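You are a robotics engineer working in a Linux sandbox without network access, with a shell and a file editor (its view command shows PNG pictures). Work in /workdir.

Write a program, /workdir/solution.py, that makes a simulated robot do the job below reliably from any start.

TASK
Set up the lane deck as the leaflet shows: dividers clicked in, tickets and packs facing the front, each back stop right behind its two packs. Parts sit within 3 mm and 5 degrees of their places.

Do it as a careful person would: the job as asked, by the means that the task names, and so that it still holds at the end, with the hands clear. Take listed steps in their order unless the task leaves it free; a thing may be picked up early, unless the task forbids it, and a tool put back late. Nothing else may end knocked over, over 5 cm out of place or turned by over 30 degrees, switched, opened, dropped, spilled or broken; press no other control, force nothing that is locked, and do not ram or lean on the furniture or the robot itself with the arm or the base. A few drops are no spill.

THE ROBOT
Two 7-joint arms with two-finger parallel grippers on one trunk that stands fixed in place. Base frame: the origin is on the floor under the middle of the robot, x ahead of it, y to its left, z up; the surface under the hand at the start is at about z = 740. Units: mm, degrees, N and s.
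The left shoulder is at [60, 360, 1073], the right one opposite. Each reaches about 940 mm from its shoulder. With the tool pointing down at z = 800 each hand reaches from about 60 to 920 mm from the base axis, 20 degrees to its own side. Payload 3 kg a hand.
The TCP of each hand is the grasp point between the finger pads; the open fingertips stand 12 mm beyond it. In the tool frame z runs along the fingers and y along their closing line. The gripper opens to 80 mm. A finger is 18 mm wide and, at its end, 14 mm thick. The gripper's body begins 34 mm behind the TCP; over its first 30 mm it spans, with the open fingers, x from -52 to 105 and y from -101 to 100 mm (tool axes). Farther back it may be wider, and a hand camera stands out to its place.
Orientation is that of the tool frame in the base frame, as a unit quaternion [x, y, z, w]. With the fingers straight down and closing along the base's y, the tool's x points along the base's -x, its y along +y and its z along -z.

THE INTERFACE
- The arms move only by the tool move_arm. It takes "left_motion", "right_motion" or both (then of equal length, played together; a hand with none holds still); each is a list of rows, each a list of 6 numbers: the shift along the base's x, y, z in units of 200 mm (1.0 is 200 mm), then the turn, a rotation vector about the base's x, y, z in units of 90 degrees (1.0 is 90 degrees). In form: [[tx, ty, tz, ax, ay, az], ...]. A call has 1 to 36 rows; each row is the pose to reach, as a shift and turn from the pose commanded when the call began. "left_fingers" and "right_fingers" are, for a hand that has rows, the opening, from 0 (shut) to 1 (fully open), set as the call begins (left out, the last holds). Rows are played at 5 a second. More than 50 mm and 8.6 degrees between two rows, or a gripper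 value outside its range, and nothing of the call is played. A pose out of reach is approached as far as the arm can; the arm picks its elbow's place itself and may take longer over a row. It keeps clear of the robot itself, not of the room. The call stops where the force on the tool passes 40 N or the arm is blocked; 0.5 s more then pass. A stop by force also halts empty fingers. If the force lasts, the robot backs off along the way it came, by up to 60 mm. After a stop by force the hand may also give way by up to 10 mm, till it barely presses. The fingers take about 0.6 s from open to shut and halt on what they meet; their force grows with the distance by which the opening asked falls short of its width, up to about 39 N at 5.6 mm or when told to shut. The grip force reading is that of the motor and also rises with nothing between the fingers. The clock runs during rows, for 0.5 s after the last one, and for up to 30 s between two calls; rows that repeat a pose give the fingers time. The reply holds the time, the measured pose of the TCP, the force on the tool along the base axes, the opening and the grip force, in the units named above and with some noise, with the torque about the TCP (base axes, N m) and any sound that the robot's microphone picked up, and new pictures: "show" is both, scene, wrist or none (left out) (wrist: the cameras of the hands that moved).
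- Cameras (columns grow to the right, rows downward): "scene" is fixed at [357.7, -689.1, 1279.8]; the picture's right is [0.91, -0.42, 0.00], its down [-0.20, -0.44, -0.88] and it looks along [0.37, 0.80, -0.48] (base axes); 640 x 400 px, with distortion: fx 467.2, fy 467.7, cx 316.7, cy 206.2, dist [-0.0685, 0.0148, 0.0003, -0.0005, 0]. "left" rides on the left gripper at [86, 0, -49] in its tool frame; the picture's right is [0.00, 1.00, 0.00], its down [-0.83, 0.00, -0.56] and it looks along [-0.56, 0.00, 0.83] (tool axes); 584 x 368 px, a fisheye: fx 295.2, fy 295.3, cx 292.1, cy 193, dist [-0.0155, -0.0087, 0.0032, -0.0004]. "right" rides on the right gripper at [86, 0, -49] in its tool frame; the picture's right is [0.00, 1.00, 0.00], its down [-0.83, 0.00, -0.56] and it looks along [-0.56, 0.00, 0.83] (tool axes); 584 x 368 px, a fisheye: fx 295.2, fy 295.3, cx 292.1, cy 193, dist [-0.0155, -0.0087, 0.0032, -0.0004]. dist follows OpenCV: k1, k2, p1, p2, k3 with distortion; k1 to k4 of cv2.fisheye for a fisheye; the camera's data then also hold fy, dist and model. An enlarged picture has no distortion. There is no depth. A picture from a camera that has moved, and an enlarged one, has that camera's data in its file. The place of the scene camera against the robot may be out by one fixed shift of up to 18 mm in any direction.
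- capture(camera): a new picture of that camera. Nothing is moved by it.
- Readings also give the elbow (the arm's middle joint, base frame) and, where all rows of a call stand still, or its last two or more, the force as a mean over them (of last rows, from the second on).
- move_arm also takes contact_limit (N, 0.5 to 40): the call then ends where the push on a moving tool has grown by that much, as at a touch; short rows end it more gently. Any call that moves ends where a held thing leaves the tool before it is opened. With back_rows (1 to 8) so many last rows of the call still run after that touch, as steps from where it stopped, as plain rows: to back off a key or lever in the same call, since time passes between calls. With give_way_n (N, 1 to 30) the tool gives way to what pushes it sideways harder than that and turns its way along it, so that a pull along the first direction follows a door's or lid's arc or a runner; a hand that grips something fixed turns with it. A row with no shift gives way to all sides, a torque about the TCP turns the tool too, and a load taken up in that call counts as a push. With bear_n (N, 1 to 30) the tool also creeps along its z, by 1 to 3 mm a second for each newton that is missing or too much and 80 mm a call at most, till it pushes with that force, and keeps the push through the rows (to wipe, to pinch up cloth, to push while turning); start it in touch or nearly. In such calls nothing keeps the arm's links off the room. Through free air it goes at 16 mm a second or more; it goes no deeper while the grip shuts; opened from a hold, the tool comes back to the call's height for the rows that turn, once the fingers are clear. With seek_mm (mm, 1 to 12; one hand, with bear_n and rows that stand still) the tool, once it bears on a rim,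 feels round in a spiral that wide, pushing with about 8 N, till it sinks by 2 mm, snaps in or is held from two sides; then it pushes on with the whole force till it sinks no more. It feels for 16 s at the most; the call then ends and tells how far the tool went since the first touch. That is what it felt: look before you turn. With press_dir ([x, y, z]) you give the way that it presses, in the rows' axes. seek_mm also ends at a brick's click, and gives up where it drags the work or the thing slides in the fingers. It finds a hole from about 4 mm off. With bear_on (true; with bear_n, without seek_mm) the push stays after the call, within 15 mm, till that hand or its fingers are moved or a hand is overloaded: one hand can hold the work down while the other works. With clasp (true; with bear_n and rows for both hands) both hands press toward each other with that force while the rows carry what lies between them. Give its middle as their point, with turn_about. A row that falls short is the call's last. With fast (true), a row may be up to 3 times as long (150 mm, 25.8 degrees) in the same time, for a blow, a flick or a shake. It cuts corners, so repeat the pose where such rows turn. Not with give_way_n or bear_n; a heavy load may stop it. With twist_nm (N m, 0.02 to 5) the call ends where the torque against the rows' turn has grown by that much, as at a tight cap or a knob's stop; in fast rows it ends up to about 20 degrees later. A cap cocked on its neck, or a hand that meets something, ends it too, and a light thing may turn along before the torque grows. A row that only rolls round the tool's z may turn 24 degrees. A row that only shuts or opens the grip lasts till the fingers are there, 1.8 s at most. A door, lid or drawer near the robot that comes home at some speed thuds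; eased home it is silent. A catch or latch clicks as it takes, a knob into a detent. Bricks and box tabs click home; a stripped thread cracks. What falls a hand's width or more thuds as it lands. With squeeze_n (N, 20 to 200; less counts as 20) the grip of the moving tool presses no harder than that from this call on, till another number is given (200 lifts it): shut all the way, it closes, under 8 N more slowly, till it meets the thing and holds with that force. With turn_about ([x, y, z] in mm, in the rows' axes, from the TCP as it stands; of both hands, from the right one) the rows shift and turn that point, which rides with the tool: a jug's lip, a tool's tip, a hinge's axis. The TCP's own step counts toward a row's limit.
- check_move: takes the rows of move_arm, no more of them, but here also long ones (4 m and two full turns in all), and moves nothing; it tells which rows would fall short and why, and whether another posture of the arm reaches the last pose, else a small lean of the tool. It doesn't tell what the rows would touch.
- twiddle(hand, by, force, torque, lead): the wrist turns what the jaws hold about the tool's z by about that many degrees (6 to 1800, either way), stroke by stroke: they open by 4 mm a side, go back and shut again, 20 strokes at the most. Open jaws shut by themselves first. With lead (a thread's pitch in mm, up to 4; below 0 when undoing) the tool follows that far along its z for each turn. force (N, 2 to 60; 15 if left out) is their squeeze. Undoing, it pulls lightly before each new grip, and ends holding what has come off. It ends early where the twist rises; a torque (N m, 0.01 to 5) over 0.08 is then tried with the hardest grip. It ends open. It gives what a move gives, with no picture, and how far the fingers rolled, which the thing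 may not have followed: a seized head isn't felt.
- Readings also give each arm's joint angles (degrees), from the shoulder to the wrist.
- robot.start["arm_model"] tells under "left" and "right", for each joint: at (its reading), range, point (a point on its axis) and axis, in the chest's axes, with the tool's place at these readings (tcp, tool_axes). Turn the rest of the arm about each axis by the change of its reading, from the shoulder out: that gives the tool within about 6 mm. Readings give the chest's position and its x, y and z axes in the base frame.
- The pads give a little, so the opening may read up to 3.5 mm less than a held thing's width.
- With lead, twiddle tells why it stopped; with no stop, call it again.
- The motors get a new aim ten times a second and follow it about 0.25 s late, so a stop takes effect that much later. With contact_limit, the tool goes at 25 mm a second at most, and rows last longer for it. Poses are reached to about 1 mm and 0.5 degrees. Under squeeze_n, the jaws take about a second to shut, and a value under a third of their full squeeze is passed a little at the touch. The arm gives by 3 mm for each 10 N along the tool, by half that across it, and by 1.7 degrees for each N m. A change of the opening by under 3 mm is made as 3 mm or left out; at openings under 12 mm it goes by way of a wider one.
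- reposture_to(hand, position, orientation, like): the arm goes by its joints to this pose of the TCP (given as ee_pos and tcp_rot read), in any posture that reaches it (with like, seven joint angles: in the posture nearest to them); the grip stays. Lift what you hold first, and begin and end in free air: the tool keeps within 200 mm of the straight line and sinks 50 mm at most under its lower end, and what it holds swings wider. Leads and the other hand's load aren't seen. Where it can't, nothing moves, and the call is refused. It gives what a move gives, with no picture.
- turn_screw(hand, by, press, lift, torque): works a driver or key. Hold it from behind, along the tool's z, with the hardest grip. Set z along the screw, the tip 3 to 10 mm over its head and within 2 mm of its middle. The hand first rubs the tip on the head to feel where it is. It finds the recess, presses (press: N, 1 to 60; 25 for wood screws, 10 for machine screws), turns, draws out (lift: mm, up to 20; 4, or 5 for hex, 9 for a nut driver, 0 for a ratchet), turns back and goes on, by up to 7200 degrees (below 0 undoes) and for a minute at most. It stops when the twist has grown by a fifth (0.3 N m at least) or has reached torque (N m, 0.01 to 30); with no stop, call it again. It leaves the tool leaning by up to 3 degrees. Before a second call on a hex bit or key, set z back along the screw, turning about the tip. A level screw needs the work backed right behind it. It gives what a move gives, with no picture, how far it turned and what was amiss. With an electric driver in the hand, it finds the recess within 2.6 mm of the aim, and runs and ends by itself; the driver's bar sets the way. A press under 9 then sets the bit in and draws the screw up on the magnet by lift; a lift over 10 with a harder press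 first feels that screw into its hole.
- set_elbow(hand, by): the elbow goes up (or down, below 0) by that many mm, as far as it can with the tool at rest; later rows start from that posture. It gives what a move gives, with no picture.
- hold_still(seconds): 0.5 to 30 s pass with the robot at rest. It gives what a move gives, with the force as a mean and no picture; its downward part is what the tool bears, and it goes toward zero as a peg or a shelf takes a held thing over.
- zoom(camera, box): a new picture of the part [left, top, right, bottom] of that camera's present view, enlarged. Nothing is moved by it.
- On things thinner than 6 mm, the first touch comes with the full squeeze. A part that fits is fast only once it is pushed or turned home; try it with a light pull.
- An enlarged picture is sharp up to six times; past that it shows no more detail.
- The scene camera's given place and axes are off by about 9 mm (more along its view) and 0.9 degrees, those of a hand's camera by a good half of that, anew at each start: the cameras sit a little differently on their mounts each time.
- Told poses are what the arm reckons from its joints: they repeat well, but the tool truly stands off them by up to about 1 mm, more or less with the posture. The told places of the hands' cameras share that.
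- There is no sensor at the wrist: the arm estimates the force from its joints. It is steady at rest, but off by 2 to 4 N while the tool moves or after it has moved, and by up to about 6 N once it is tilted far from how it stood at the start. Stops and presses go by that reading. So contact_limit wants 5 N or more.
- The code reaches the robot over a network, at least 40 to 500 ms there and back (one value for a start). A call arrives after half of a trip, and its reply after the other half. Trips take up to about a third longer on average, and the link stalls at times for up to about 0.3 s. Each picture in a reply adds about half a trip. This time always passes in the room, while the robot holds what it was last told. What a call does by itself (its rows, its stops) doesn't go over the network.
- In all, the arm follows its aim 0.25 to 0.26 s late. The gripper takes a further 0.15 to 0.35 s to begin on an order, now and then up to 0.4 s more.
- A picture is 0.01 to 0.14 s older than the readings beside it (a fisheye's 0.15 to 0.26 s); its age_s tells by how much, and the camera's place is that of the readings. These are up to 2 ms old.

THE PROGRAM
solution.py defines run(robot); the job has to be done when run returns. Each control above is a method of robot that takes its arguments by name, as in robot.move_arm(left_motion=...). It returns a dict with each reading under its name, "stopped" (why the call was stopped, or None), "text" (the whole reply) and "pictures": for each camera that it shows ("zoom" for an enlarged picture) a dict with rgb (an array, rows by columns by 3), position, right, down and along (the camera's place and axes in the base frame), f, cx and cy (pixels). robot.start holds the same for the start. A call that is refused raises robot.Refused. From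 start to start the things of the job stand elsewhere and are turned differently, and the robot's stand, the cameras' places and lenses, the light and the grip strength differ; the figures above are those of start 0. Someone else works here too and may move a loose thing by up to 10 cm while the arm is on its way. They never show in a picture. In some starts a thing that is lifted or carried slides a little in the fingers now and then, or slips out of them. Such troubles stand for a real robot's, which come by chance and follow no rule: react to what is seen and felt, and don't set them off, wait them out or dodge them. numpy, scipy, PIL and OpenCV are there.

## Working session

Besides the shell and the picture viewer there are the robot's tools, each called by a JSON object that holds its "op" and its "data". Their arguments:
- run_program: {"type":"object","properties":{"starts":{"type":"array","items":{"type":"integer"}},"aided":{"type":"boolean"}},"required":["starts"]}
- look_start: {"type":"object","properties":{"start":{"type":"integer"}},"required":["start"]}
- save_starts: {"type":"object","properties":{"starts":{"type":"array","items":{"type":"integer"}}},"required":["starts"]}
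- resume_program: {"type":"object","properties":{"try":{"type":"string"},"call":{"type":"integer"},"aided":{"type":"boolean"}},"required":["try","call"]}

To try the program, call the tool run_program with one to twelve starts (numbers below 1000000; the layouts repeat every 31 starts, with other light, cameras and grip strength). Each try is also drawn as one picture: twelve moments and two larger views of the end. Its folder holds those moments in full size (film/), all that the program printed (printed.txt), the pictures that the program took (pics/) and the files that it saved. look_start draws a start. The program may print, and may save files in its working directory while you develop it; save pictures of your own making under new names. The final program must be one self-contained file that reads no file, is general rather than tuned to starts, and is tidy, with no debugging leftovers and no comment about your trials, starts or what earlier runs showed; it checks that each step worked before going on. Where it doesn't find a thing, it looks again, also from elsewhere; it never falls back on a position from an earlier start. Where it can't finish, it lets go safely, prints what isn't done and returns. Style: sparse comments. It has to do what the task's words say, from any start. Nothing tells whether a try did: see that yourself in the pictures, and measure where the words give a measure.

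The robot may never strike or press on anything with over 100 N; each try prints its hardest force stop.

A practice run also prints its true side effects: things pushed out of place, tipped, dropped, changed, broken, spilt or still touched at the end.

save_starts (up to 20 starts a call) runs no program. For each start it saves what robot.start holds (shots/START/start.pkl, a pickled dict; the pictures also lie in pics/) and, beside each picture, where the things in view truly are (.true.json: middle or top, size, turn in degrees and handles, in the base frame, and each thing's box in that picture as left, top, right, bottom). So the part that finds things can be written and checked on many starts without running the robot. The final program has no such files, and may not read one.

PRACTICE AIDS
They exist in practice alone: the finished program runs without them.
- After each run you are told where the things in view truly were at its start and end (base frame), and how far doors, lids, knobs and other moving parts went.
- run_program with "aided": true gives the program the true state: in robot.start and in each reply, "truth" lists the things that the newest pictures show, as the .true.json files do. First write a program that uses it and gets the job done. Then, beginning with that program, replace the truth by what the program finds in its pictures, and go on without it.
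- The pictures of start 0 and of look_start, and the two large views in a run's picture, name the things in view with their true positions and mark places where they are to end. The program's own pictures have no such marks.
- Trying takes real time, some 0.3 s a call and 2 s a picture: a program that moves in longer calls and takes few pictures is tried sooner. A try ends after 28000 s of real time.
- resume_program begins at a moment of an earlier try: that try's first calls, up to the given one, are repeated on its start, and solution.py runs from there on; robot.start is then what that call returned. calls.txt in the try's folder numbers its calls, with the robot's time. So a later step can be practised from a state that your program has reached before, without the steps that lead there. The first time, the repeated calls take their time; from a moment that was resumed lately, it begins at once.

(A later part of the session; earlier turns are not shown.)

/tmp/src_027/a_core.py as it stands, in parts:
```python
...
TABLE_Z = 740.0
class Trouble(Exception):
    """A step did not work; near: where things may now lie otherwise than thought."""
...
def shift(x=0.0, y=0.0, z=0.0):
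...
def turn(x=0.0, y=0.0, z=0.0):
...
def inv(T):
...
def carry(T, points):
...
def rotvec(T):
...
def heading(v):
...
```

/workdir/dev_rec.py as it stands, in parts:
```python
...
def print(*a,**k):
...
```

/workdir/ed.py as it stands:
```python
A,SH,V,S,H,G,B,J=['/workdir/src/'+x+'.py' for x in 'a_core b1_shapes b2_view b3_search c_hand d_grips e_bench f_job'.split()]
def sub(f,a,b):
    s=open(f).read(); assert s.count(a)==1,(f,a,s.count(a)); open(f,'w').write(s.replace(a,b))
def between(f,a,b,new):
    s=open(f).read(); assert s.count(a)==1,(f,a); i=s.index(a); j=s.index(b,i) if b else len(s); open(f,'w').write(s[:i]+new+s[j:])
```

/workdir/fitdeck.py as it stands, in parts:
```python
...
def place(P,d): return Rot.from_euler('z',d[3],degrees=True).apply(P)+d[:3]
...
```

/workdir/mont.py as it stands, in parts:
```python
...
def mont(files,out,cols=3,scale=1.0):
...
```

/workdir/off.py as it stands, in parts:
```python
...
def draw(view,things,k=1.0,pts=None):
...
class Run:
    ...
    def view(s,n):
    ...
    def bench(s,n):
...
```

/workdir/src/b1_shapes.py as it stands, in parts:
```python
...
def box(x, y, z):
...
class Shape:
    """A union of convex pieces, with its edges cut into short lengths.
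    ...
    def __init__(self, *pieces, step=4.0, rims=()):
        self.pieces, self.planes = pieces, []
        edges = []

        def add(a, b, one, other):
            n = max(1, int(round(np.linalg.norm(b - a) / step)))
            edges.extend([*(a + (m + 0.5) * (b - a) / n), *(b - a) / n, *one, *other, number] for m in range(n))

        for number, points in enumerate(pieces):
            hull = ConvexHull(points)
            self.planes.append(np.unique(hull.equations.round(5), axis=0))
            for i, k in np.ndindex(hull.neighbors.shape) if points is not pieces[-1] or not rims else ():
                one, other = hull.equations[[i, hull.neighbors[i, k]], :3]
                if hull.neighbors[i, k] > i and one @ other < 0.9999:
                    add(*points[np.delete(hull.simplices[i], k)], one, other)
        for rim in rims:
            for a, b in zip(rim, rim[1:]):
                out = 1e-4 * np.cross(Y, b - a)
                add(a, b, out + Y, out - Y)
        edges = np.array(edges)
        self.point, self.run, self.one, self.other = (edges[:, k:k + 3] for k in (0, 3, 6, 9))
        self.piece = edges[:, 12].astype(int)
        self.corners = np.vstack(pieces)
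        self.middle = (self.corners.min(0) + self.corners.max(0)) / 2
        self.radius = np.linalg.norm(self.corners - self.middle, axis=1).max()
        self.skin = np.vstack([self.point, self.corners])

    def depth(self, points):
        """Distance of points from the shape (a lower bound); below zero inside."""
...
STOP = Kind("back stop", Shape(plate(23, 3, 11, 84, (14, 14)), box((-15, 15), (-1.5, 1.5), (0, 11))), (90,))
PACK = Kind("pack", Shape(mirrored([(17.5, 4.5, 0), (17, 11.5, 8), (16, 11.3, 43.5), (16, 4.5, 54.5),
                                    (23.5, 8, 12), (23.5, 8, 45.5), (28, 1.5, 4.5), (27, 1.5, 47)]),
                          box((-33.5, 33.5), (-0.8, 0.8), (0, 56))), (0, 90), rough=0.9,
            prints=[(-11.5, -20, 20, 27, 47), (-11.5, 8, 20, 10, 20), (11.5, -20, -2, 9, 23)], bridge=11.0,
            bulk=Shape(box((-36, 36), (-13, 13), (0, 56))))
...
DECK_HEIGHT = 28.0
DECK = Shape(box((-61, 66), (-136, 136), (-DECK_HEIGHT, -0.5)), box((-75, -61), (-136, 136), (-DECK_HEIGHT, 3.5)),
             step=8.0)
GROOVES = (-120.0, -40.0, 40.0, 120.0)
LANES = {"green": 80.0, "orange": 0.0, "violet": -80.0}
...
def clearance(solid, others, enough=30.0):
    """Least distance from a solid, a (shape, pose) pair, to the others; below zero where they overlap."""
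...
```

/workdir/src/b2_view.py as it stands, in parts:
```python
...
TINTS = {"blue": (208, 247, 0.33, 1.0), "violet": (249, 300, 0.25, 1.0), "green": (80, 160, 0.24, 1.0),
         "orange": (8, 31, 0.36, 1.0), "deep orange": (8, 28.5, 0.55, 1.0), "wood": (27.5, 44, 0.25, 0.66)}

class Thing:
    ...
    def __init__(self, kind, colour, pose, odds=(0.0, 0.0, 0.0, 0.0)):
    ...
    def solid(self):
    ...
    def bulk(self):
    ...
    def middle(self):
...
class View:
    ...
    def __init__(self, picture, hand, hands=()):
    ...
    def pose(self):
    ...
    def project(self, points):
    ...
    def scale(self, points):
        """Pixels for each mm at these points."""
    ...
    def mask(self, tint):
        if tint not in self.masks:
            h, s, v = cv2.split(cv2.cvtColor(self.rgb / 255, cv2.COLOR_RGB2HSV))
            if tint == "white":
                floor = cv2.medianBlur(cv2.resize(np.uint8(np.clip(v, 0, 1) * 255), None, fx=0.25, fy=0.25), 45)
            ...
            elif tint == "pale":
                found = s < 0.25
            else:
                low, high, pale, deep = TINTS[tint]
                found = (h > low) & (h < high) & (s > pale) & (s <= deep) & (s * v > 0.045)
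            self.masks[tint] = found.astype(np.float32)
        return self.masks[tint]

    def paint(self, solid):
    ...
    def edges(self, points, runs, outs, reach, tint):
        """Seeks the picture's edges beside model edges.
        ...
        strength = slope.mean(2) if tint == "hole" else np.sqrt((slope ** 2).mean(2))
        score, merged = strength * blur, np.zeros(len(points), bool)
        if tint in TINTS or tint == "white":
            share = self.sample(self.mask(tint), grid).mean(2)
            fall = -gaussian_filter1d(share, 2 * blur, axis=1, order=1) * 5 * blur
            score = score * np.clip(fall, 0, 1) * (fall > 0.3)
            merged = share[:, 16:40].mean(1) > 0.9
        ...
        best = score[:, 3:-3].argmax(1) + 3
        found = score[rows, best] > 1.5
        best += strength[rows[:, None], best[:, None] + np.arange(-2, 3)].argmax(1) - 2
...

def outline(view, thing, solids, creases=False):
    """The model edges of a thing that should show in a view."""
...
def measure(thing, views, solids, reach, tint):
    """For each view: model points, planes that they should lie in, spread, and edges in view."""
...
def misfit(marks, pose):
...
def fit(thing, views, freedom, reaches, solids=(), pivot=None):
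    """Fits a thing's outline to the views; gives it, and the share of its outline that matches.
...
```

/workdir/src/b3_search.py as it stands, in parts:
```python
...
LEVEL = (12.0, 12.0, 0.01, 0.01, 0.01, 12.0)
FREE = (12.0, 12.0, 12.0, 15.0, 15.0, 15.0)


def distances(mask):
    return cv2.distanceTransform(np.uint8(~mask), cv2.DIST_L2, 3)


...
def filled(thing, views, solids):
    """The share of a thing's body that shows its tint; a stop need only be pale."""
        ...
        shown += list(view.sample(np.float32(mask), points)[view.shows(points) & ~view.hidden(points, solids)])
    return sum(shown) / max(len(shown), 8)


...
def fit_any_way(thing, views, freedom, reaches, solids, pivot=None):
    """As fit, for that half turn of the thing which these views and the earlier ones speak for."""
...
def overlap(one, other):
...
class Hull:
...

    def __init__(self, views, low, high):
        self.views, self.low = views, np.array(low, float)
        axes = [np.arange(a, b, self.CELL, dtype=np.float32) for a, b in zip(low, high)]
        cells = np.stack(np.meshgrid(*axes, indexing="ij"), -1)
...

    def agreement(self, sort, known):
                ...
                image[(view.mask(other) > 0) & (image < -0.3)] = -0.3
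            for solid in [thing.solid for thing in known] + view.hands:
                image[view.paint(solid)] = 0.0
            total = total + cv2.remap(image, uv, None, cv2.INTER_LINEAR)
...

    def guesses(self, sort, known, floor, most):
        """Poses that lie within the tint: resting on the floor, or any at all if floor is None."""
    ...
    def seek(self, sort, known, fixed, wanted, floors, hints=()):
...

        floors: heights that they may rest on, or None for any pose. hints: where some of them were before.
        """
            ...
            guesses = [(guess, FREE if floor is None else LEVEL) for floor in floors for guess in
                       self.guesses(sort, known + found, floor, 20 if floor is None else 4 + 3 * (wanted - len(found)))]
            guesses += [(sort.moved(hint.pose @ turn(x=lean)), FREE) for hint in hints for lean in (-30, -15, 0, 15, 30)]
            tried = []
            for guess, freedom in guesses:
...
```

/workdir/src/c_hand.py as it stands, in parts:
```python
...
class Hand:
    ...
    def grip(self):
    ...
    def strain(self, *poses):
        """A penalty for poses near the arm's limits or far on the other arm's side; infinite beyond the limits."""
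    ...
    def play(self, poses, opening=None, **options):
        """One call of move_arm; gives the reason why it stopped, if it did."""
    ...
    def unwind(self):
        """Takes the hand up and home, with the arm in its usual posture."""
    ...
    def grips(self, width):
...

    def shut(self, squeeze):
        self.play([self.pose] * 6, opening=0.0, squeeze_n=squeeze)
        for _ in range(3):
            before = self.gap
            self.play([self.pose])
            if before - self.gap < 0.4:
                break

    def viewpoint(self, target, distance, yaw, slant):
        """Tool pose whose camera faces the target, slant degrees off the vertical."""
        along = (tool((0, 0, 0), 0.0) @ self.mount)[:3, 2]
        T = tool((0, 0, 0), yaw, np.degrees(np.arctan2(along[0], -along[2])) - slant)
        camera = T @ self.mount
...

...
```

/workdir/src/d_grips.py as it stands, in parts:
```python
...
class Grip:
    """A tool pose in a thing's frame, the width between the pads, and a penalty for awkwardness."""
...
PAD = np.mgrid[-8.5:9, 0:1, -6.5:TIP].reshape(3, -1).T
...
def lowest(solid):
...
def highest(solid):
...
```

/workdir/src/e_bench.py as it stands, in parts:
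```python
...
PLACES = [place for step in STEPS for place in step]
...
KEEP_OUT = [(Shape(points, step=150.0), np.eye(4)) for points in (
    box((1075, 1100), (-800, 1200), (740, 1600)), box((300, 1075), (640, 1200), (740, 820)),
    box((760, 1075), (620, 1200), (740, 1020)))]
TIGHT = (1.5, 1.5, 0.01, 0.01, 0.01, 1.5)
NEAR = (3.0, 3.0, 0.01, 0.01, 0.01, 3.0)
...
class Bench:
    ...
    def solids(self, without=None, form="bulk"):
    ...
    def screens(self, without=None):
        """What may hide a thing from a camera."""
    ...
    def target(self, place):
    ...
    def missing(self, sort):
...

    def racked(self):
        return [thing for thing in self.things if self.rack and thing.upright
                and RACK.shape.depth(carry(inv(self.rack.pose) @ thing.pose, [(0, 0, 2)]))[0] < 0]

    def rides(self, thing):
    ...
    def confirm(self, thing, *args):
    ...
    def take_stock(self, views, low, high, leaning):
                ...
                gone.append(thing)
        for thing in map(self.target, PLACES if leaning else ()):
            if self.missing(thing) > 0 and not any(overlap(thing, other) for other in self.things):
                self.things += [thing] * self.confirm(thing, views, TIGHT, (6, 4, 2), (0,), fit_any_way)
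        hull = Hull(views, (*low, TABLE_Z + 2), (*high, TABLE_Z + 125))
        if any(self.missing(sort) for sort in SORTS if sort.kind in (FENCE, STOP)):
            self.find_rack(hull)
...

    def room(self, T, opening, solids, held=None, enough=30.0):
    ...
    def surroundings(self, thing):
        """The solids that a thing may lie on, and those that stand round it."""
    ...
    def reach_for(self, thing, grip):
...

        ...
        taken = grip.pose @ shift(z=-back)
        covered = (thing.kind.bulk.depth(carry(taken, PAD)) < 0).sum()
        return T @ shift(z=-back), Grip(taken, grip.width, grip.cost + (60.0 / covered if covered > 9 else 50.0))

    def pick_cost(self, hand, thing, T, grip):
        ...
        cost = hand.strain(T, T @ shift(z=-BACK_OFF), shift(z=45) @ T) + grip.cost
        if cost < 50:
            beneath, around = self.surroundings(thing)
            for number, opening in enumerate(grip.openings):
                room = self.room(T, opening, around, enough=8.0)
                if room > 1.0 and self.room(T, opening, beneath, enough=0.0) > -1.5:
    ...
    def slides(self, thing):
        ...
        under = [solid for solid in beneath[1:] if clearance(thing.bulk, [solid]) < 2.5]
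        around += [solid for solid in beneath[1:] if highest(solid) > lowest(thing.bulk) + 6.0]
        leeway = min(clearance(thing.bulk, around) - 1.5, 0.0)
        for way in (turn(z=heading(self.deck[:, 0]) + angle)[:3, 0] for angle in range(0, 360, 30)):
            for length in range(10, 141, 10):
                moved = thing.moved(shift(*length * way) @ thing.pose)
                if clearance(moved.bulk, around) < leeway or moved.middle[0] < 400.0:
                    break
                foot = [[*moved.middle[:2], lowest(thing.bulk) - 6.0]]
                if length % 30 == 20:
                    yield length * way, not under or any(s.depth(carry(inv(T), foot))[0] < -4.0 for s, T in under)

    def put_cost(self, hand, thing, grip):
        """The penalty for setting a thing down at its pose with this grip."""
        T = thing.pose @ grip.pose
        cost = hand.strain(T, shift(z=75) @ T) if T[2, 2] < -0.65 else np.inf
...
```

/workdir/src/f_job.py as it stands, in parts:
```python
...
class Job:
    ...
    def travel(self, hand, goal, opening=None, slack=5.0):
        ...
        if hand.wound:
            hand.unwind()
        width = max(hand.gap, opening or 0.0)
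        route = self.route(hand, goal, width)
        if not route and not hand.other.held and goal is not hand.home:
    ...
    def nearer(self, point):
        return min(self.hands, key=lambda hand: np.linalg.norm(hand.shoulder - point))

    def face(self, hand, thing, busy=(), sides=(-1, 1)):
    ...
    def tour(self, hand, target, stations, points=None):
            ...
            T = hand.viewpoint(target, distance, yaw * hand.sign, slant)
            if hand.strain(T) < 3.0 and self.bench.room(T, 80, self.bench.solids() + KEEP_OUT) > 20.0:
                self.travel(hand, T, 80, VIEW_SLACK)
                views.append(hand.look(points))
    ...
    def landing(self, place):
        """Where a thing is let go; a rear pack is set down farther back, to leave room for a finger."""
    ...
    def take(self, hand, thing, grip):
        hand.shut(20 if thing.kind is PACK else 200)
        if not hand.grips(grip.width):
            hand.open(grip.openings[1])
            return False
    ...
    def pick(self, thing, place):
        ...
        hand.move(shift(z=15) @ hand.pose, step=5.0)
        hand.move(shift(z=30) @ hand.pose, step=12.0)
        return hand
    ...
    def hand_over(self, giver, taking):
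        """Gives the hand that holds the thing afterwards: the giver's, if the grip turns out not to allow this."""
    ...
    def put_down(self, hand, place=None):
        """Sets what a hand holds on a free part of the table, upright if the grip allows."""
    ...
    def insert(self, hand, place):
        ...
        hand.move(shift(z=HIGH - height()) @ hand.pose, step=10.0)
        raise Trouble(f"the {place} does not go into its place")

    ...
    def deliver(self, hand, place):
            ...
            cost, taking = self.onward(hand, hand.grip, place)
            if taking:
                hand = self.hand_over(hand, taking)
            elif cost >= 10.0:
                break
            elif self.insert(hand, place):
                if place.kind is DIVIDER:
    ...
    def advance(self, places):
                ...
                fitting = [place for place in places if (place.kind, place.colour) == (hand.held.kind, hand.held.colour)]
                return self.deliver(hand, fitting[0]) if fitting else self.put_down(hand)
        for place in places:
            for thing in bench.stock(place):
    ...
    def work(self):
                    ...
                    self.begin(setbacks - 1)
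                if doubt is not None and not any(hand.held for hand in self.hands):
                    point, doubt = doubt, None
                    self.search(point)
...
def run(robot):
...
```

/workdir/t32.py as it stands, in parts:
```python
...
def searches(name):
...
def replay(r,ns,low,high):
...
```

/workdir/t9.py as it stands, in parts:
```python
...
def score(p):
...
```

```bash
cd /workdir && cp -r src /tmp/src_029 && cat > e1.py <<'EOF'
from ed import *
# tint
sub(V,'''"orange": (8, 31, 0.36, 1.0), "deep orange": (8, 28.5, 0.55, 1.0), "wood"''','''"orange": (8, 31, 0.36, 1.0), "wood"''')
sub(V,'''                found = s < 0.25
''','''                found = s < 0.25
            elif tint == "deep orange":
                found = (self.mask("orange") > 0) & (h < 22.5 + 9.0 * s)
''')
sub(V,'''if tint in TINTS or tint == "white":''','''if tint not in (None, "hole"):''')
# shut
between(H,'    def shut(self','    def viewpoint','''    def shut(self, squeeze):
        """Gives False if a stop by force halted the fingers."""
        if self.play([self.pose] * 6, opening=0.0, squeeze_n=squeeze):
            return False
        for _ in range(3):
            before = self.gap
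            self.play([self.pose])
            if before - self.gap < 0.4:
                break
        return True

''')
sub(J,'''        hand.shut(20 if thing.kind is PACK else 200)
        if not hand.grips(grip.width):
''','''        if not (hand.shut(20 if thing.kind is PACK else 200) and hand.grips(grip.width)):
''')
# skin, rail, coverage, closed fingers
sub(SH,'''        self.skin = np.vstack([self.point, self.corners])
''','''        centres = np.array([points.mean(0) for points in pieces])[self.piece]
        self.skin = np.vstack([self.point, self.corners, (self.point + centres)[::4] / 2])
''')
sub(SH,'''DECK = Shape(box((-61, 66), (-136, 136), (-DECK_HEIGHT, -0.5)), box((-75, -61), (-136, 136), (-DECK_HEIGHT, 3.5)),
             step=8.0)
''','''RAIL = Shape(box((-75, -61), (-136, 136), (-DECK_HEIGHT, 3.5)), step=8.0)
DECK = Shape(box((-61, 66), (-136, 136), (-DECK_HEIGHT, -0.5)), *RAIL.pieces, step=8.0)
''')
sub(B,'''        covered = (thing.kind.bulk.depth(carry(taken, PAD)) < 0).sum()
        return T @ shift(z=-back), Grip(taken, grip.width, grip.cost + (60.0 / covered if covered > 9 else 50.0))
''','''        covered = (thing.kind.bulk.depth(carry(taken, PAD)) < -0.75).sum()
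        return T @ shift(z=-back), Grip(taken, grip.width, grip.cost + (40.0 / covered if covered > 6 else 50.0))
''')
sub(B,'''        if cost < 50:
            beneath, around = self.surroundings(thing)
            for number''','''        beneath, around = self.surroundings(thing)
        if cost < 50 and self.room(T, max(0, grip.width - 3), around, enough=1.0) > 0.0:
            for number''')
between(B,'''        around += [solid for solid in beneath[1:] if highest''','''    def put_cost''','''        around += [solid for solid in beneath[1:] if highest(solid) > lowest(thing.bulk) + 6.0]
        behind_rail = self.rides(thing) and carry(inv(self.deck), thing.middle)[0] > -55.0
        around += [(RAIL, self.deck @ shift(z=30))] * bool(behind_rail)
        leeway = min(clearance(thing.bulk, around) - 1.0, 0.0)
        for way in (turn(z=heading(self.deck[:, 0]) + angle)[:3, 0] for angle in range(0, 360, 30)):
            for length in range(5, 141, 5):
                moved = thing.moved(shift(*length * way) @ thing.pose)
                if clearance(moved.bulk, around) < leeway or moved.middle[0] < 400.0:
                    break
                foot = [[*moved.middle[:2], lowest(thing.bulk) - 6.0]]
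                if length % 25 == 0:
                    yield length * way, not under or any(s.depth(carry(inv(T), foot))[0] < -4.0 for s, T in under)

'''.replace("shift(z=30)","shift(z=14)"))
# search with the free hand; set aside
sub(J,'''            if hand.strain(T) < 3.0 and self.bench.room(T, 80, self.bench.solids() + KEEP_OUT) > 20.0:
''','''            if not hand.held and hand.strain(T) < 3.0 and self.bench.room(T, 80, self.bench.solids() + KEEP_OUT) > 20.0:
''')
sub(J,'''        return min(self.hands, key=lambda hand: np.linalg.norm(hand.shoulder - point))
''','''        """The empty hand that is nearer to a point."""
        return min(self.hands, key=lambda hand: (bool(hand.held), np.linalg.norm(hand.shoulder - point)))
''')
sub(J,'''                if doubt is not None and not any(hand.held for hand in self.hands):
''','''                if doubt is not None:
''')
sub(J,'''            hand.unwind()
            raise Trouble(f"the {hand.side} hand did not get there")
''','''            near = hand.pose[:3, 3] if np.linalg.norm(hand.force) > 8.0 else None
            hand.unwind()
            raise Trouble(f"the {hand.side} hand did not get there", near)
''')
sub(J,'''raise Trouble(f"the {place} does not go into its place")''','''raise Trouble(f"the {place} does not go into its place", bench.target(place).middle)''')
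sub(J,'''                return self.deliver(hand, fitting[0]) if fitting else self.put_down(hand)
''','''                self.shunned[hand] += 1
                return self.deliver(hand, fitting[0]) if fitting and self.shunned[hand] % 3 else self.put_down(hand)
''')
sub(J,'''            if taking:
                hand = self.hand_over(hand, taking)
            elif cost >= 10.0:
                break
''','''            if taking:
                hand = self.hand_over(hand, taking)
            elif cost >= 10.0 or self.bench.blocked(self.landing(place)):
                break
''')
sub(B,'''    def racked(self):
''','''    def blocked(self, landing):
        return clearance(landing.bulk, [thing.solid for thing in self.things if not thing.place]) < -1.0

    def racked(self):
''')
EOF
python3 e1.py; for s in 50 48 42; do f=runs/029_start$s/trace.txt; grep -n -B3 "not where it was\|missed" $f | grep -v "^--\|elbow" | cut -c1-175; done | head -48
```

```text
57-pick <divider [611.1 215.6 765.5] h5 u1.00> <divider [ 0.  40.  15.5] h0 u1.00> t=225
59-      confirm divider views[32] False [0. 0. 0. 0. 0. 0.] 0.48 ERR [ 1.1 -1.4 -0.5] y-0.8 tilt0
60:!! the divider is not where it was
226-  CHECK orange pack 0.6 1.0 0.0 0.1 seated
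227-pick <green pack [ 590.4 -283.   763. ] h-32 u1.00> <green pack [-46.  80.  28.] h-90 u1.00> t=748
228-      confirm green pack views[100] False [0. 0. 0. 0. 0. 0.] 0.16 ERR [ 8.4  9.  10. ] y8.1 tilt90
229:!! the green pack is not where it was
262-      confirm violet pack views[115, 114] True [-1.   0.  -1.3  0.   0.5 -0. ] 0.75 ERR [ 2.1 -0.3 -1.5] y0.6 tilt90
263-    ~ right   short 8.3 F [-1.5, 0.4, 17.2] gap 42.8
264-    ~ right   short 11.1 F [-0.4, 0.6, -1.3] gap 78.5
265:!! the right hand missed the violet pack
310-    ~ right   short 7.6 F [-2.3, 1.4, 18.4] gap 45.1
311-    ~ right   short 3.1 F [-0.3, 0.4, -0.4] gap 78.5
312-    ~ right   short 11.2 F [0.4, 0.0, 0.0] gap 78.5
313:!! the right hand missed the violet pack
414-    rack <rack [833.2 306.  748. ] h-88 u1.00> missing [] seated 14
415-pick <back stop [ 799.3 -146.   797.5] h71 u-0.89> <back stop [ 0.  0. 32.] h-90 u1.00> t=1603
416-      confirm back stop views[188] False [0. 0. 0. 0. 0. 0.] 0.0 ERR [173.3 -76.   -2.5] y-19.2 tilt4
417:!! the back stop is not where it was
267-  grasp right <green pack [ 549.5 -222.5  764.2] h78 u0.06> grip(w26 at[-27.   0.  28.] in[1. 0. 0.])  t=987
269-      confirm green pack views[120] False [0. 0. 0. 0. 0. 0.] 0.28 ERR [ 5.5  7.5 11.2] y-2.6 tilt90
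270:!! the green pack is not where it was
291-      confirm green pack views[126] True [ 0.9 -0.   1.   0.   0.  -0. ] 0.96 ERR [-1.3  1.1 -1.5] y0.1 tilt90
292-  grasp right <green pack [ 542.7 -228.9  751.5] h81 u0.00> grip(w72 at[ 0.  -3.3 24.6] in[0.  1.  0.3])  t=1041
293-      confirm green pack views[127] False [0. 0. 0. 0. 0. 0.] 0.42 ERR [-1.3  1.1 -1.5] y0.1 tilt90
294:!! the green pack is not where it was
314-      confirm green pack views[133] True [ 0.8 -0.   1.  -0.  -0.1 -0. ] 0.98 ERR [-1.2  1.1 -1.5] y0.2 tilt90
315-  grasp right <green pack [ 542.8 -228.9  751.5] h81 u0.00> grip(w72 at[ 0.  -3.3 24.6] in[0.  1.  0.3])  t=1105
316-      confirm green pack views[134] False [0. 0. 0. 0. 0. 0.] 0.44 ERR [-1.2  1.1 -1.5] y0.2 tilt90
317:!! the green pack is not where it was
306-  grasp right <violet pack [ 692.7 -217.1  751.5] h-89 u-0.00> grip(w56 at[ 9.   4.3 28. ] in[-0.5 -0.9  0. ])  t=992
307-      confirm violet pack views[136] True [-2.6  0.   1.8 -0.  -0.2 -0. ] 0.77 ERR [ 0.8  2.5 -1.5] y0.2 tilt90
308-      confirm violet pack views[136, 135] True [ 2.5  0.  -1.   0.   0.3  0. ] 0.76 ERR [ 1.8 -0.  -1.5] y0.5 tilt90
309:!! the right hand missed the violet pack
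482-  CHECK back stop 0.0 0.0 0.0 0.0 seated
483-pick <back stop [ 827.2 -104.1  741.5] h-168 u-0.00> <back stop [ 0. 80. 32.] h-90 u1.00> t=1813
484-      confirm back stop views[218] False [0. 0. 0. 0. 0. 0.] 1.0 ERR [  91.2 -151.1   -0.5] y-81.9 tilt90
485:!! the back stop is not where it was
```

```bash
cd /workdir && python3 -c "
from off import *
ims=[]
for name,n in (('029_start50',32),('029_start50',100),('029_start50',115),('029_start48',120),('029_start48',127),('029_start42',136),('029_start42',218)):
    r=Run(name); v=r.view(n); b=r.bench(n); im=draw(v,b.things,480/max(v.size)); cv2.putText(im,f'{name} {n}',(3,15),0,.5,(0,0,255),2); ims.append(im)
mont(ims,'v/a.png',4)
"; sed -n '259,261p;306,308p' runs/029_start50/trace.txt | cut -c1-170
```

```text
  grasp right <violet pack [ 605.5 -180.8  751.5] h161 u0.00> grip(w72 at[ 0.   4.3 27. ] in[ 0.  -0.9  0.5])  t=893
      elbow right [-45.7, 38.1, 52.3] [-0.4, 22.9, 13.8]
      confirm violet pack views[115] True [ 1.5  0.   1.6 -0.  -0.5  0. ] 0.8 ERR [ 1.8  1.1 -1.5] y0.1 tilt90
  grasp right <violet pack [ 611.6 -180.9  751.5] h162 u-0.00> grip(w72 at[ 0.   4.3 27. ] in[ 0.  -0.9  0.5])  t=1077
      elbow right [-9.4, 24.7, 22.2] [-9.4, 24.7, 22.2]
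      confirm violet pack views[136] True [ 1.   0.   1.3 -0.  -0.4  0. ] 0.81 ERR [ 1.2  1.6 -1.5] y-0.6 tilt90
```

View /workdir/v/a.png

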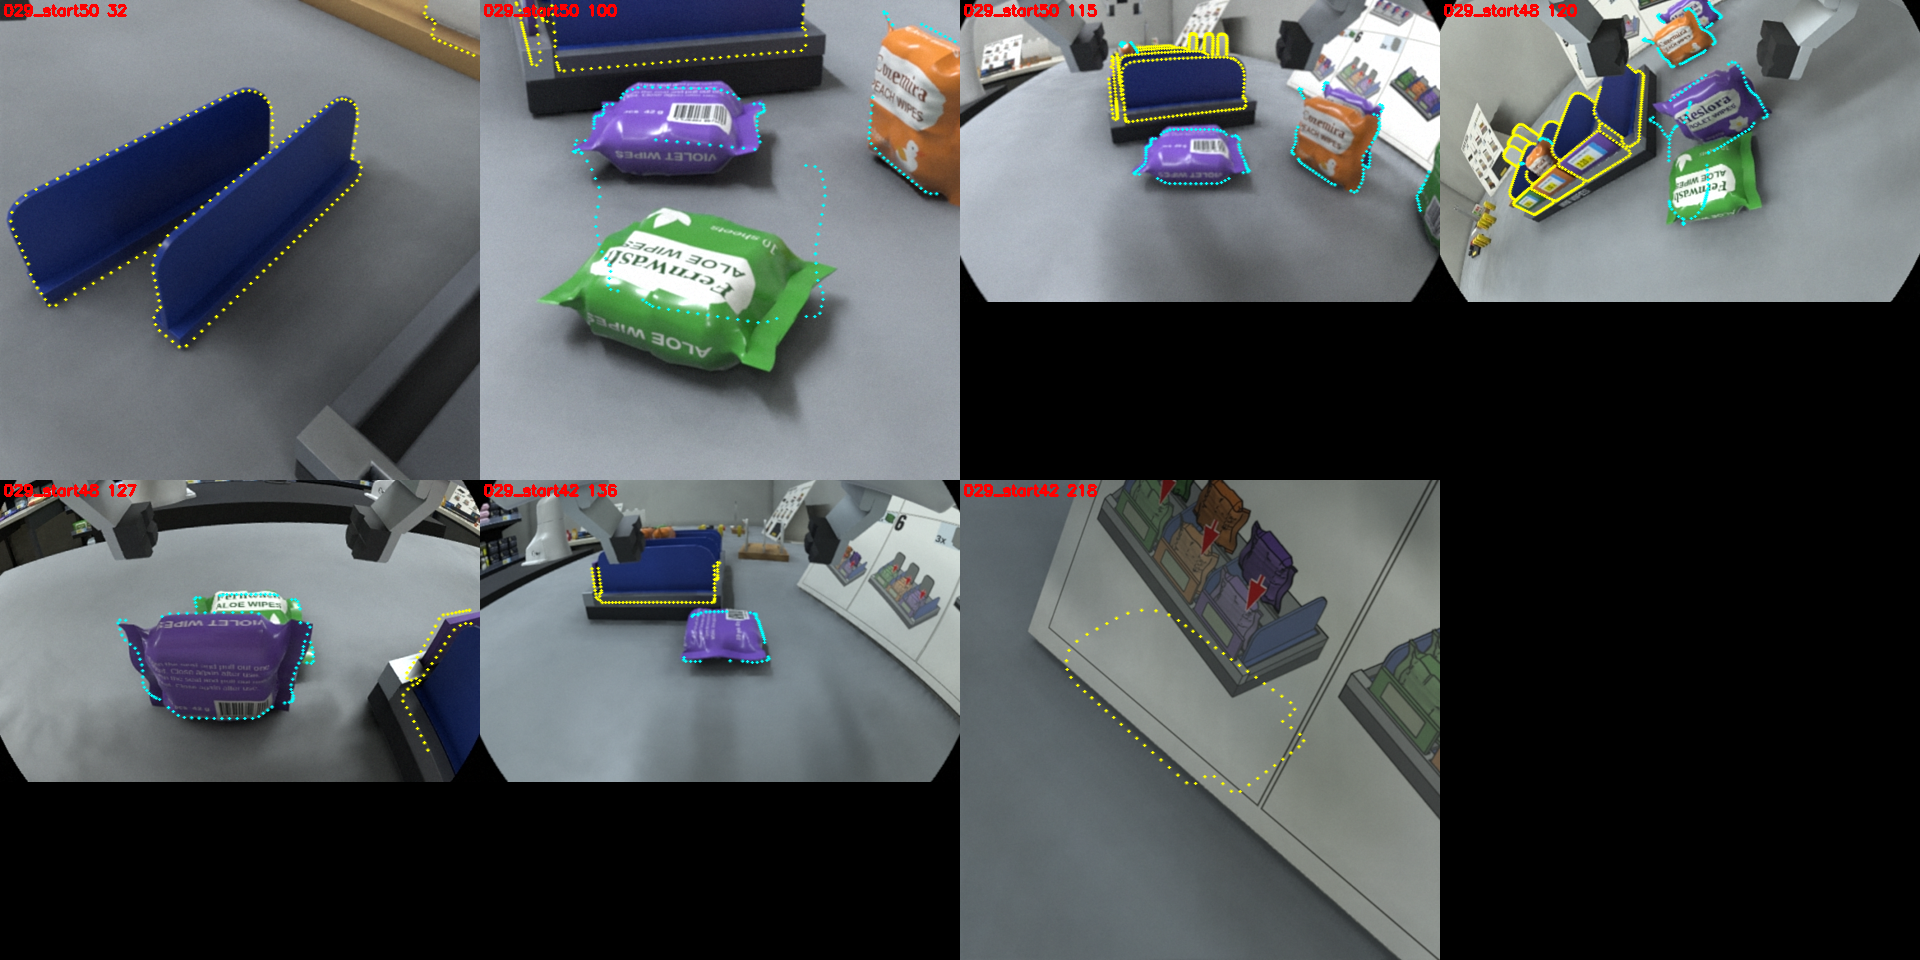

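```bash
cd /workdir && cat > t38.py <<'EOF'
from off import *
r=Run('029_start50'); v=r.view(32); b=r.bench(32)
t=min(b.things,key=lambda t:np.linalg.norm(t.middle-[611,215,765]))
for fr in (NEAR,(3,3,1.5,.01,.01,3),(3,3,1.5,1,1,3)):
    s,sup=fit_any_way(t,[v],fr,(6,4,2),b.screens(t)); m=measure(s,[v],b.screens(t),2,s.tint)
    print(s.middle,sup,len(m[0][1]),m[0][4],np.percentile(np.abs(misfit(m,s.pose)*m[0][3]),(25,50,75,90)),v.scale(s.middle))
i=outline(v,s,b.screens(t)); sh=s.solid[0]; P=carry(s.pose,sh.point[i])
n,f,mg=v.edges(P,sh.run[i]@s.pose[:3,:3].T,(sh.one[i]+sh.other[i])@s.pose[:3,:3].T,2,'blue')
a=draw(v,[],1,P[~f]); c=cv2.rotate(cv2.cvtColor(np.uint8(v.mask('blue')*255),cv2.COLOR_GRAY2BGR),cv2.ROTATE_180)
ims=[a,c]
r=Run('029_start50')
for n in (183,185,186,187):
    v=r.view(n); b=r.bench(n); V=v.rgb.max(2); deck=v.paint((DECK,b.deck)); reg=deck.copy()
    for t in b.things: reg|=v.paint(t.solid)
    pale=v.mask('pale')>0; m=pale&reg&(V>1.35*np.median(V[deck&pale]))
    im=v.picture['rgb'][:,:,::-1].copy(); im[v.mask('white')>0]=(0,255,255); im[m]=(0,0,255); ims.append(cv2.rotate(im,cv2.ROTATE_180))
mont(ims,'v/a.png',3)
EOF
python3 t38.py
```

```text
[610.81 215.87 765.5 ] 0.4842945746382469 39 73 [0.09 0.13 0.25 0.82] 3.0835541543671146
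[610.25 215.19 766.38] 0.4907360126498891 37 72 [0.08 0.16 0.23 0.68] 3.099926560418731
[610.63 215.62 766.17] 0.5154394135756599 43 72 [0.09 0.14 0.24 0.59] 3.092591250593375
```

View /workdir/v/a.png

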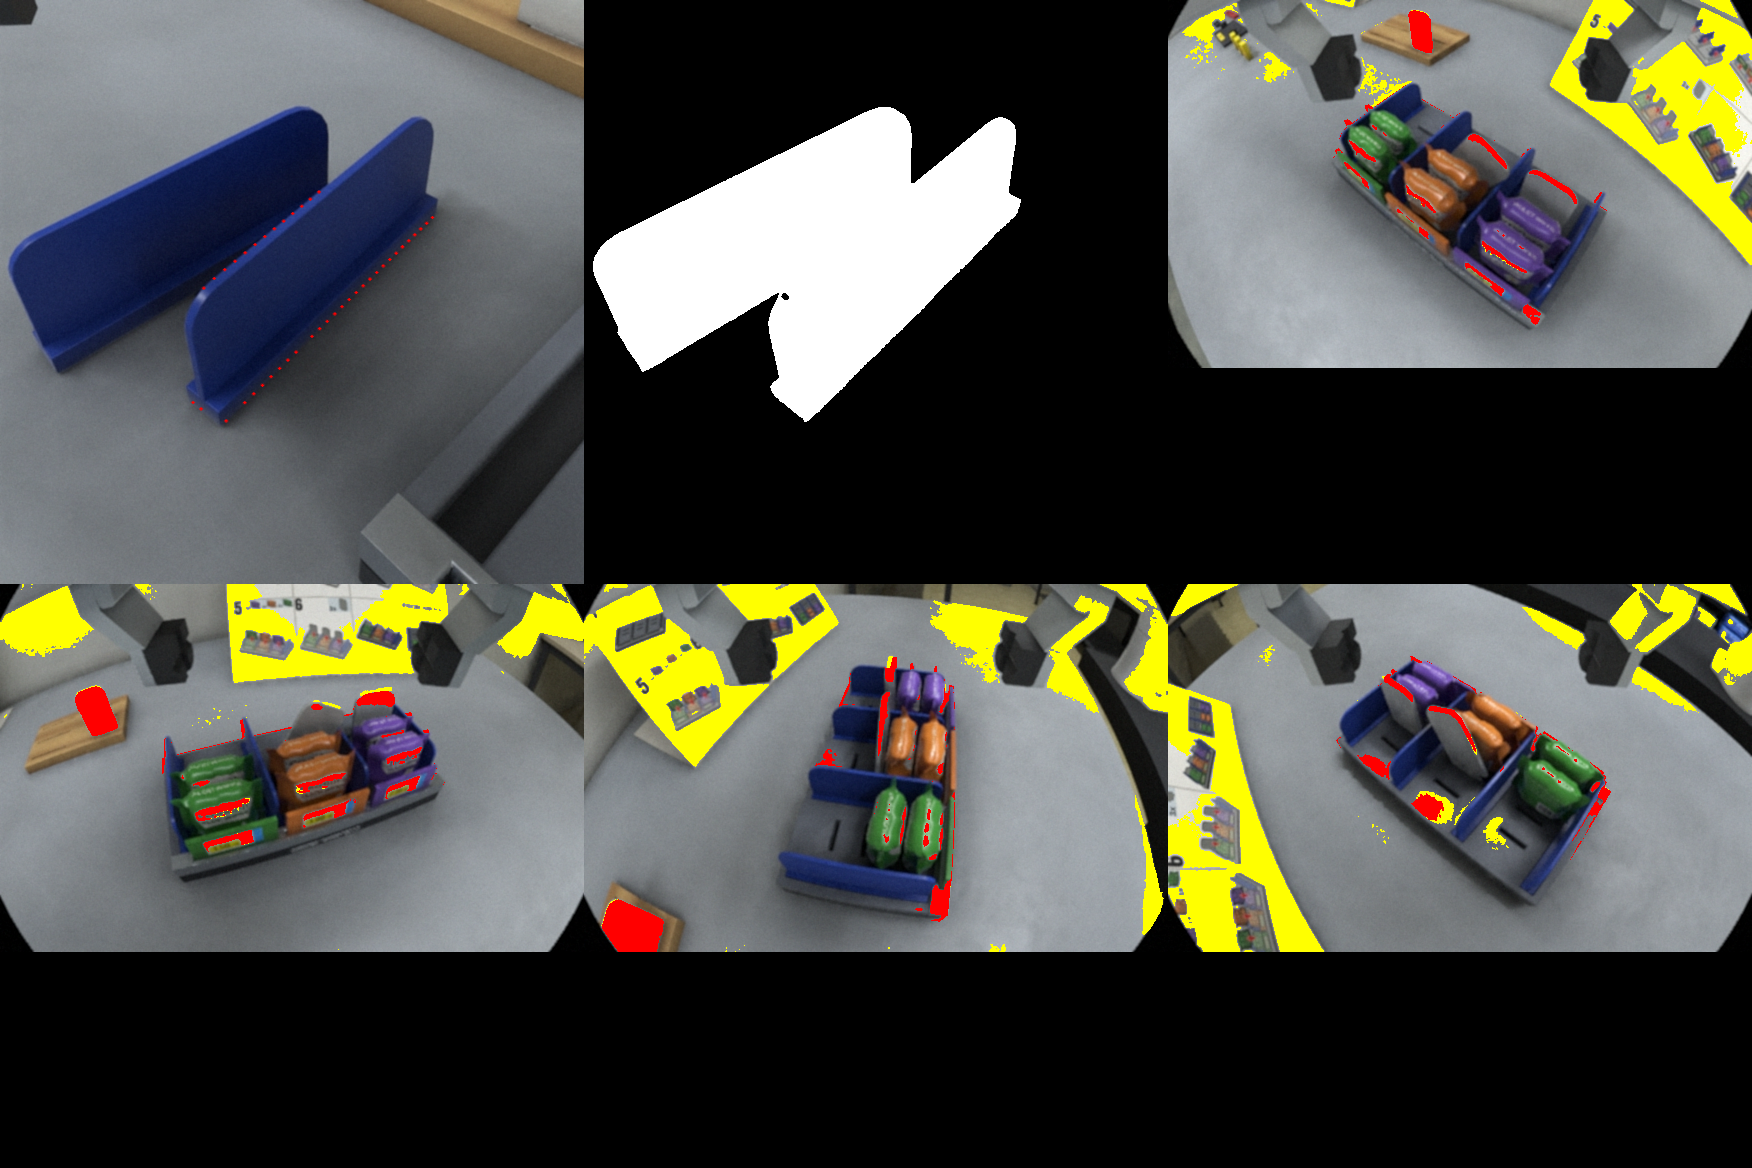

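```bash
cd /workdir && cat > e1.py <<'EOF'
from ed import *
sub(V,'''        score, merged = strength * blur, np.zeros(len(points), bool)
''','''        score, merged = strength * blur / 1.5, np.zeros(len(points), bool)
''')
sub(V,'''score = score * np.clip(fall, 0, 1) * (fall > 0.3)''','''score = 2.5 * score * np.clip(fall, 0, 1) * (fall > 0.3)''')
sub(V,'''found = score[rows, best] > 1.5''','''found = score[rows, best] > 1.0''')
sub(S,'''    return sum(shown) / max(len(shown), 8)''','''    return sum(shown) / max(len(shown), 4 + 4 * len(views))''')
sub(S,'''            guesses += [(sort.moved(hint.pose @ turn(x=lean)), FREE) for hint in hints for lean in (-30, -15, 0, 15, 30)]
''','''            guesses += [(sort.moved(hint.pose @ lean), FREE) for hint in hints for lean in KNOCKS]
''')
sub(S,'''FREE = (12.0, 12.0, 12.0, 15.0, 15.0, 15.0)
''','''FREE = (12.0, 12.0, 12.0, 15.0, 15.0, 15.0)
# Ways in which a thing may have come to lean in its place.
KNOCKS = ([turn(x=angle) for angle in (-30, -15, 0, 15, 30)]
          + [shift(-angle / 2.5, 0, abs(angle) / 5) @ turn(y=angle) for angle in (-36, -24, -12, 12, 24, 36)]
          + [shift(0, y, 10) @ turn(x=angle) for y, angle in ((0, 0), (0, -15), (15, 15), (30, 30), (15, -15))])
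''')
sub(S,'''hints: where some of them were before.''','''hints: where they may be leaning.''')
sub(S,'''                       self.guesses(sort, known + found, floor,''','''                       self.guesses(sort, known + found, floor,''')
sub(B,'''        for thing in map(self.target, PLACES if leaning else ()):
            if self.missing(thing) > 0 and not any(overlap(thing, other) for other in self.things):
                self.things += [thing] * self.confirm(thing, views, TIGHT, (6, 4, 2), (0,), fit_any_way)
''','''        for thing in map(self.target, PLACES if leaning else ()):
            if self.missing(thing) > 0 and not any(overlap(thing, other) for other in self.things):
                there = self.confirm(thing, views, TIGHT, (6, 4, 2), (0,), fit_any_way)
                (self.things if there else gone).append(thing)
''')
sub(S,'''            for solid in [thing.solid for thing in known] + view.hands:
''','''            for solid in [thing.solid for thing in known] + view.hands + self.blind * (sort.kind is STOP):
''')
sub(S,'''    def __init__(self, views, low, high):
        self.views, self.low = views, np.array(low, float)
''','''    def __init__(self, views, low, high, leaflet):
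        self.views, self.low, self.blind = views, np.array(low, float), [leaflet.solid]
''')
sub(B,'''(*high, TABLE_Z + 125))''','''(*high, TABLE_Z + 125), self.leaflet)''')
EOF
python3 e1.py; (python3 t32.py 029_start50 029_start52 029_start48 029_start58 027_start38 > /tmp/a.txt 2>&1 & python3 t32.py 029_start42 029_start44 027_start33 027_start39 027_start41 > /tmp/b.txt 2>&1; wait); cat /tmp/a.txt /tmp/b.txt | cut -c5-200
```

```text
start50 0 48 | divider d[-0.4 -1.5 -2.9] z796 tilt0/2 s0.61   11s
start50 1 89 | violet pack d[ 1.5 -0.2 -1.5] z753 tilt90/90 s0.77 ; green pack d[ 8.6  9.2 11.6] z753 tilt7/90 s0.36   30s
start50 2 154 | green pack d[ 1.9 -0.3 -1.5] z753 tilt90/90 s0.66   13s
start50 3 183 | back stop d[1.6 8.4 7.5] z802 tilt9/28 s0.41   6s
start52 0 20 | divider d[ 0.4 -0.6 -0. ] z745 tilt97/97 s0.88   12s
start52 1 71 | orange price fence d[-0.5 -0.2  0.1] z760 tilt1/0 s0.80   2s
start48 0 36 | divider d[ 0.2  0.1 -0.5] z766 tilt0/0 s0.85   9s
start48 1 69 | orange price fence d[ 0.9  0.5 -1. ] z760 tilt179/180 s0.80   2s
start48 2 114 | green pack d[ 5.2 19.5 17.4] z753 tilt97/90 s0.42   14s
start48 3 142 | violet pack d[-0.4 -1.5 -0. ] z768 tilt180/180 s0.81   18s
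start48 4 159 | green pack d[ 0.2 -0.6 -1.5] z753 tilt90/90 s0.84   20s
start48 5 214 | back stop d[ 0.1  0.2 -0.5] z758 tilt90/90 s0.90   6s
start48 6 232 | back stop d[ 0.4 -1.5 -0.5] z742 tilt90/90 s0.86   5s
start58 0 26 | divider d[ 0.2  0.1 -1.4] z794 tilt0/0 s0.75   12s
start58 1 67 | green price fence d[ 0.1  0.9 -0.9] z770 tilt90/90 s0.60   4s
start38 0 18 | divider d[-1.3 -1.2 -0.7] z749 tilt82/85 s0.91   10s
start38 1 40 | divider d[-0.5 -0.9 -0.5] z766 tilt0/0 s0.83   7s
start38 2 67 | violet price fence d[-1.2 -0.6 -0.9] z778 tilt3/3 s0.77   1s
start38 3 82 | green price fence d[-1.7 -0.4 -0. ] z742 tilt90/90 s0.84   4s
start38 4 109 | orange pack d[-0.5 -1.2 -0. ] z768 tilt0/0 s0.74   13s
start38 5 143 | green pack d[-1.6  0.   0.6] z797 tilt20/20 s0.66 ; green pack d[-1.6 -0.1 -0. ] z796 tilt91/90 s0.76   54s
start42 0 18 | divider d[0.9 0.  0. ] z775 tilt90/91 s0.81   13s
start42 1 71 | orange price fence d[-183.4  -93.    -6.9] z766 tilt180/4 s0.81   3s
start42 2 104 | violet pack d[ 0.9  0.  -1.5] z753 tilt90/90 s0.81   19s
start42 3 144 | green pack d[ 0.9  0.3 -2. ] z781 tilt90/90 s0.65   15s
start42 4 179 | back stop d[ 0.9  0.4 -1. ] z770 tilt90/90 s0.89   10s
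start42 5 203 | back stop d[-0.2  0.6 -0.5] z742 tilt90/90 s0.91   9s
start42 6 228 | back stop d[-0.5  0.4  0.1] z742 tilt91/90 s0.90   5s
start44 0 44 | divider d[-1.3 -0.9 -0.5] z766 tilt0/0 s0.81   6s
start44 1 61 | violet price fence d[-0.4 -1.2 -0. ] z742 tilt90/90 s0.90   4s
start44 2 98 | orange pack d[ 0.  -0.7 -2. ] z781 tilt90/90 s0.81   21s
start44 3 187 | violet pack d[ 0.7 -0.3 -1.5] z753 tilt90/90 s0.89   10s
start44 4 194 | orange pack d[-0.2 -0.7 -0. ] z768 tilt0/0 s0.67   15s
start33 0 18 | divider d[-0.2  1.3 -1.2] z794 tilt0/0 s0.80   12s
start33 1 63 | violet price fence d[-0.7  0.9 -0. ] z742 tilt90/90 s0.77   5s
start33 2 70 | orange price fence d[ 0.7  1.3 -0.7] z758 tilt95/90 s0.64   6s
start33 3 85 | green price fence d[-0.4  1.6 -0. ] z742 tilt90/90 s0.95 MISSING ['orange price fence'] 4s
start39 0 52 | violet price fence d[-1.2  0.5 -0. ] z742 tilt90/90 s0.75   5s
start41 0 34 | divider d[-1.1 -1.2 -0.7] z770 tilt90/90 s0.76   11s
```

```bash
cd /workdir && grep -n "DROP <orange price" -A14 runs/029_start42/trace.txt | grep "fence" | cut -c1-150; cat > t39.py <<'EOF'
from t32 import *
ims=[]
for name,k in (('029_start42',1),('029_start50',3),('029_start48',2)):
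    r,S=searches(name); b,V,new,T,dt=replay(r,*S[k][1:]); print([(str(t),t.middle) for t in new])
    for v in V[:5]:
        t=new[-1]; im=draw(v,new,2); u,w=v.size*2-v.project(t.middle[None])[0]*2; u=int(np.clip(u,190,im.shape[1]-190)); w=int(np.clip(w,150,im.shape[0]-150)); ims.append(im[w-150:w+150,u-190:u+190])
    if k==3:
        tg=b.target(PLACES[-2]); b.things.remove(new[0])
        for K in KNOCKS[5:11]+[shift(13.7,0,7.3)@turn(y=-28),shift(-13.7,0,7.3)@turn(y=28)]:
            g=tg.moved(tg.pose@K); s,sup=fit(g,V,FREE,(8,5,3),b.screens()); print(g.middle,s.middle,rotvec(inv(tg.pose)@s.pose),round(sup,2),round(filled(s,V,b.screens()),2),round(clearance(s.solid,b.screens()),1))
mont(ims,'v/a.png',5)
EOF
python3 t39.py
```

```text
150:  DROP <orange price fence [662.2 121.4 864.9] h-94 u1.00>
151-!! the orange price fence slipped out of the left hand
156-      confirm orange price fence views[71, 72, 73, 74, 75] False [0. 0. 0. 0. 0. 0.] 0.0 ERR [-1.4 81.  -0.5] y-0.0 tilt0
157-    <green price fence [791.8 285.4 766. ] h-97 u1.00>
[('orange price fence', array([648.55, 187.03, 759.12]))]
[('back stop', array([624.59,  10.4 , 809.47]))]
[623.64  18.74 798.78] [620.41  16.18 792.63] [ -2.63 -28.78   4.12] 0.39 0.77 -13.7
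[623.65  15.93 800.77] [624.05  20.3  798.5 ] [  3.27 -14.09   4.11] 0.39 0.84 -13.0
[623.65  12.38 801.08] [625.21  14.29 803.74] [ 2.47 -8.91  7.52] 0.35 0.89 -7.2
[623.66   4.52 801.08] [623.34   0.5  802.15] [-0.84 28.68 -0.32] 0.65 0.95 -9.0
[623.66   0.97 800.77] [623.29   0.11 802.82] [-0.74 28.92 -0.11] 0.66 0.94 -8.3
[623.66  -1.84 798.78] [623.39   0.24 802.82] [-0.59 29.16 -0.28] 0.66 0.94 -8.3
[623.65  14.47 801.98] [624.53  16.64 805.59] [  2.79 -27.25   8.32] 0.31 0.81 -5.7
[623.66   2.43 801.98] [623.34   0.19 802.83] [-0.62 29.09 -0.18] 0.66 0.95 -8.3
[('green pack', array([ 549.23, -210.49,  770.39]))]
```

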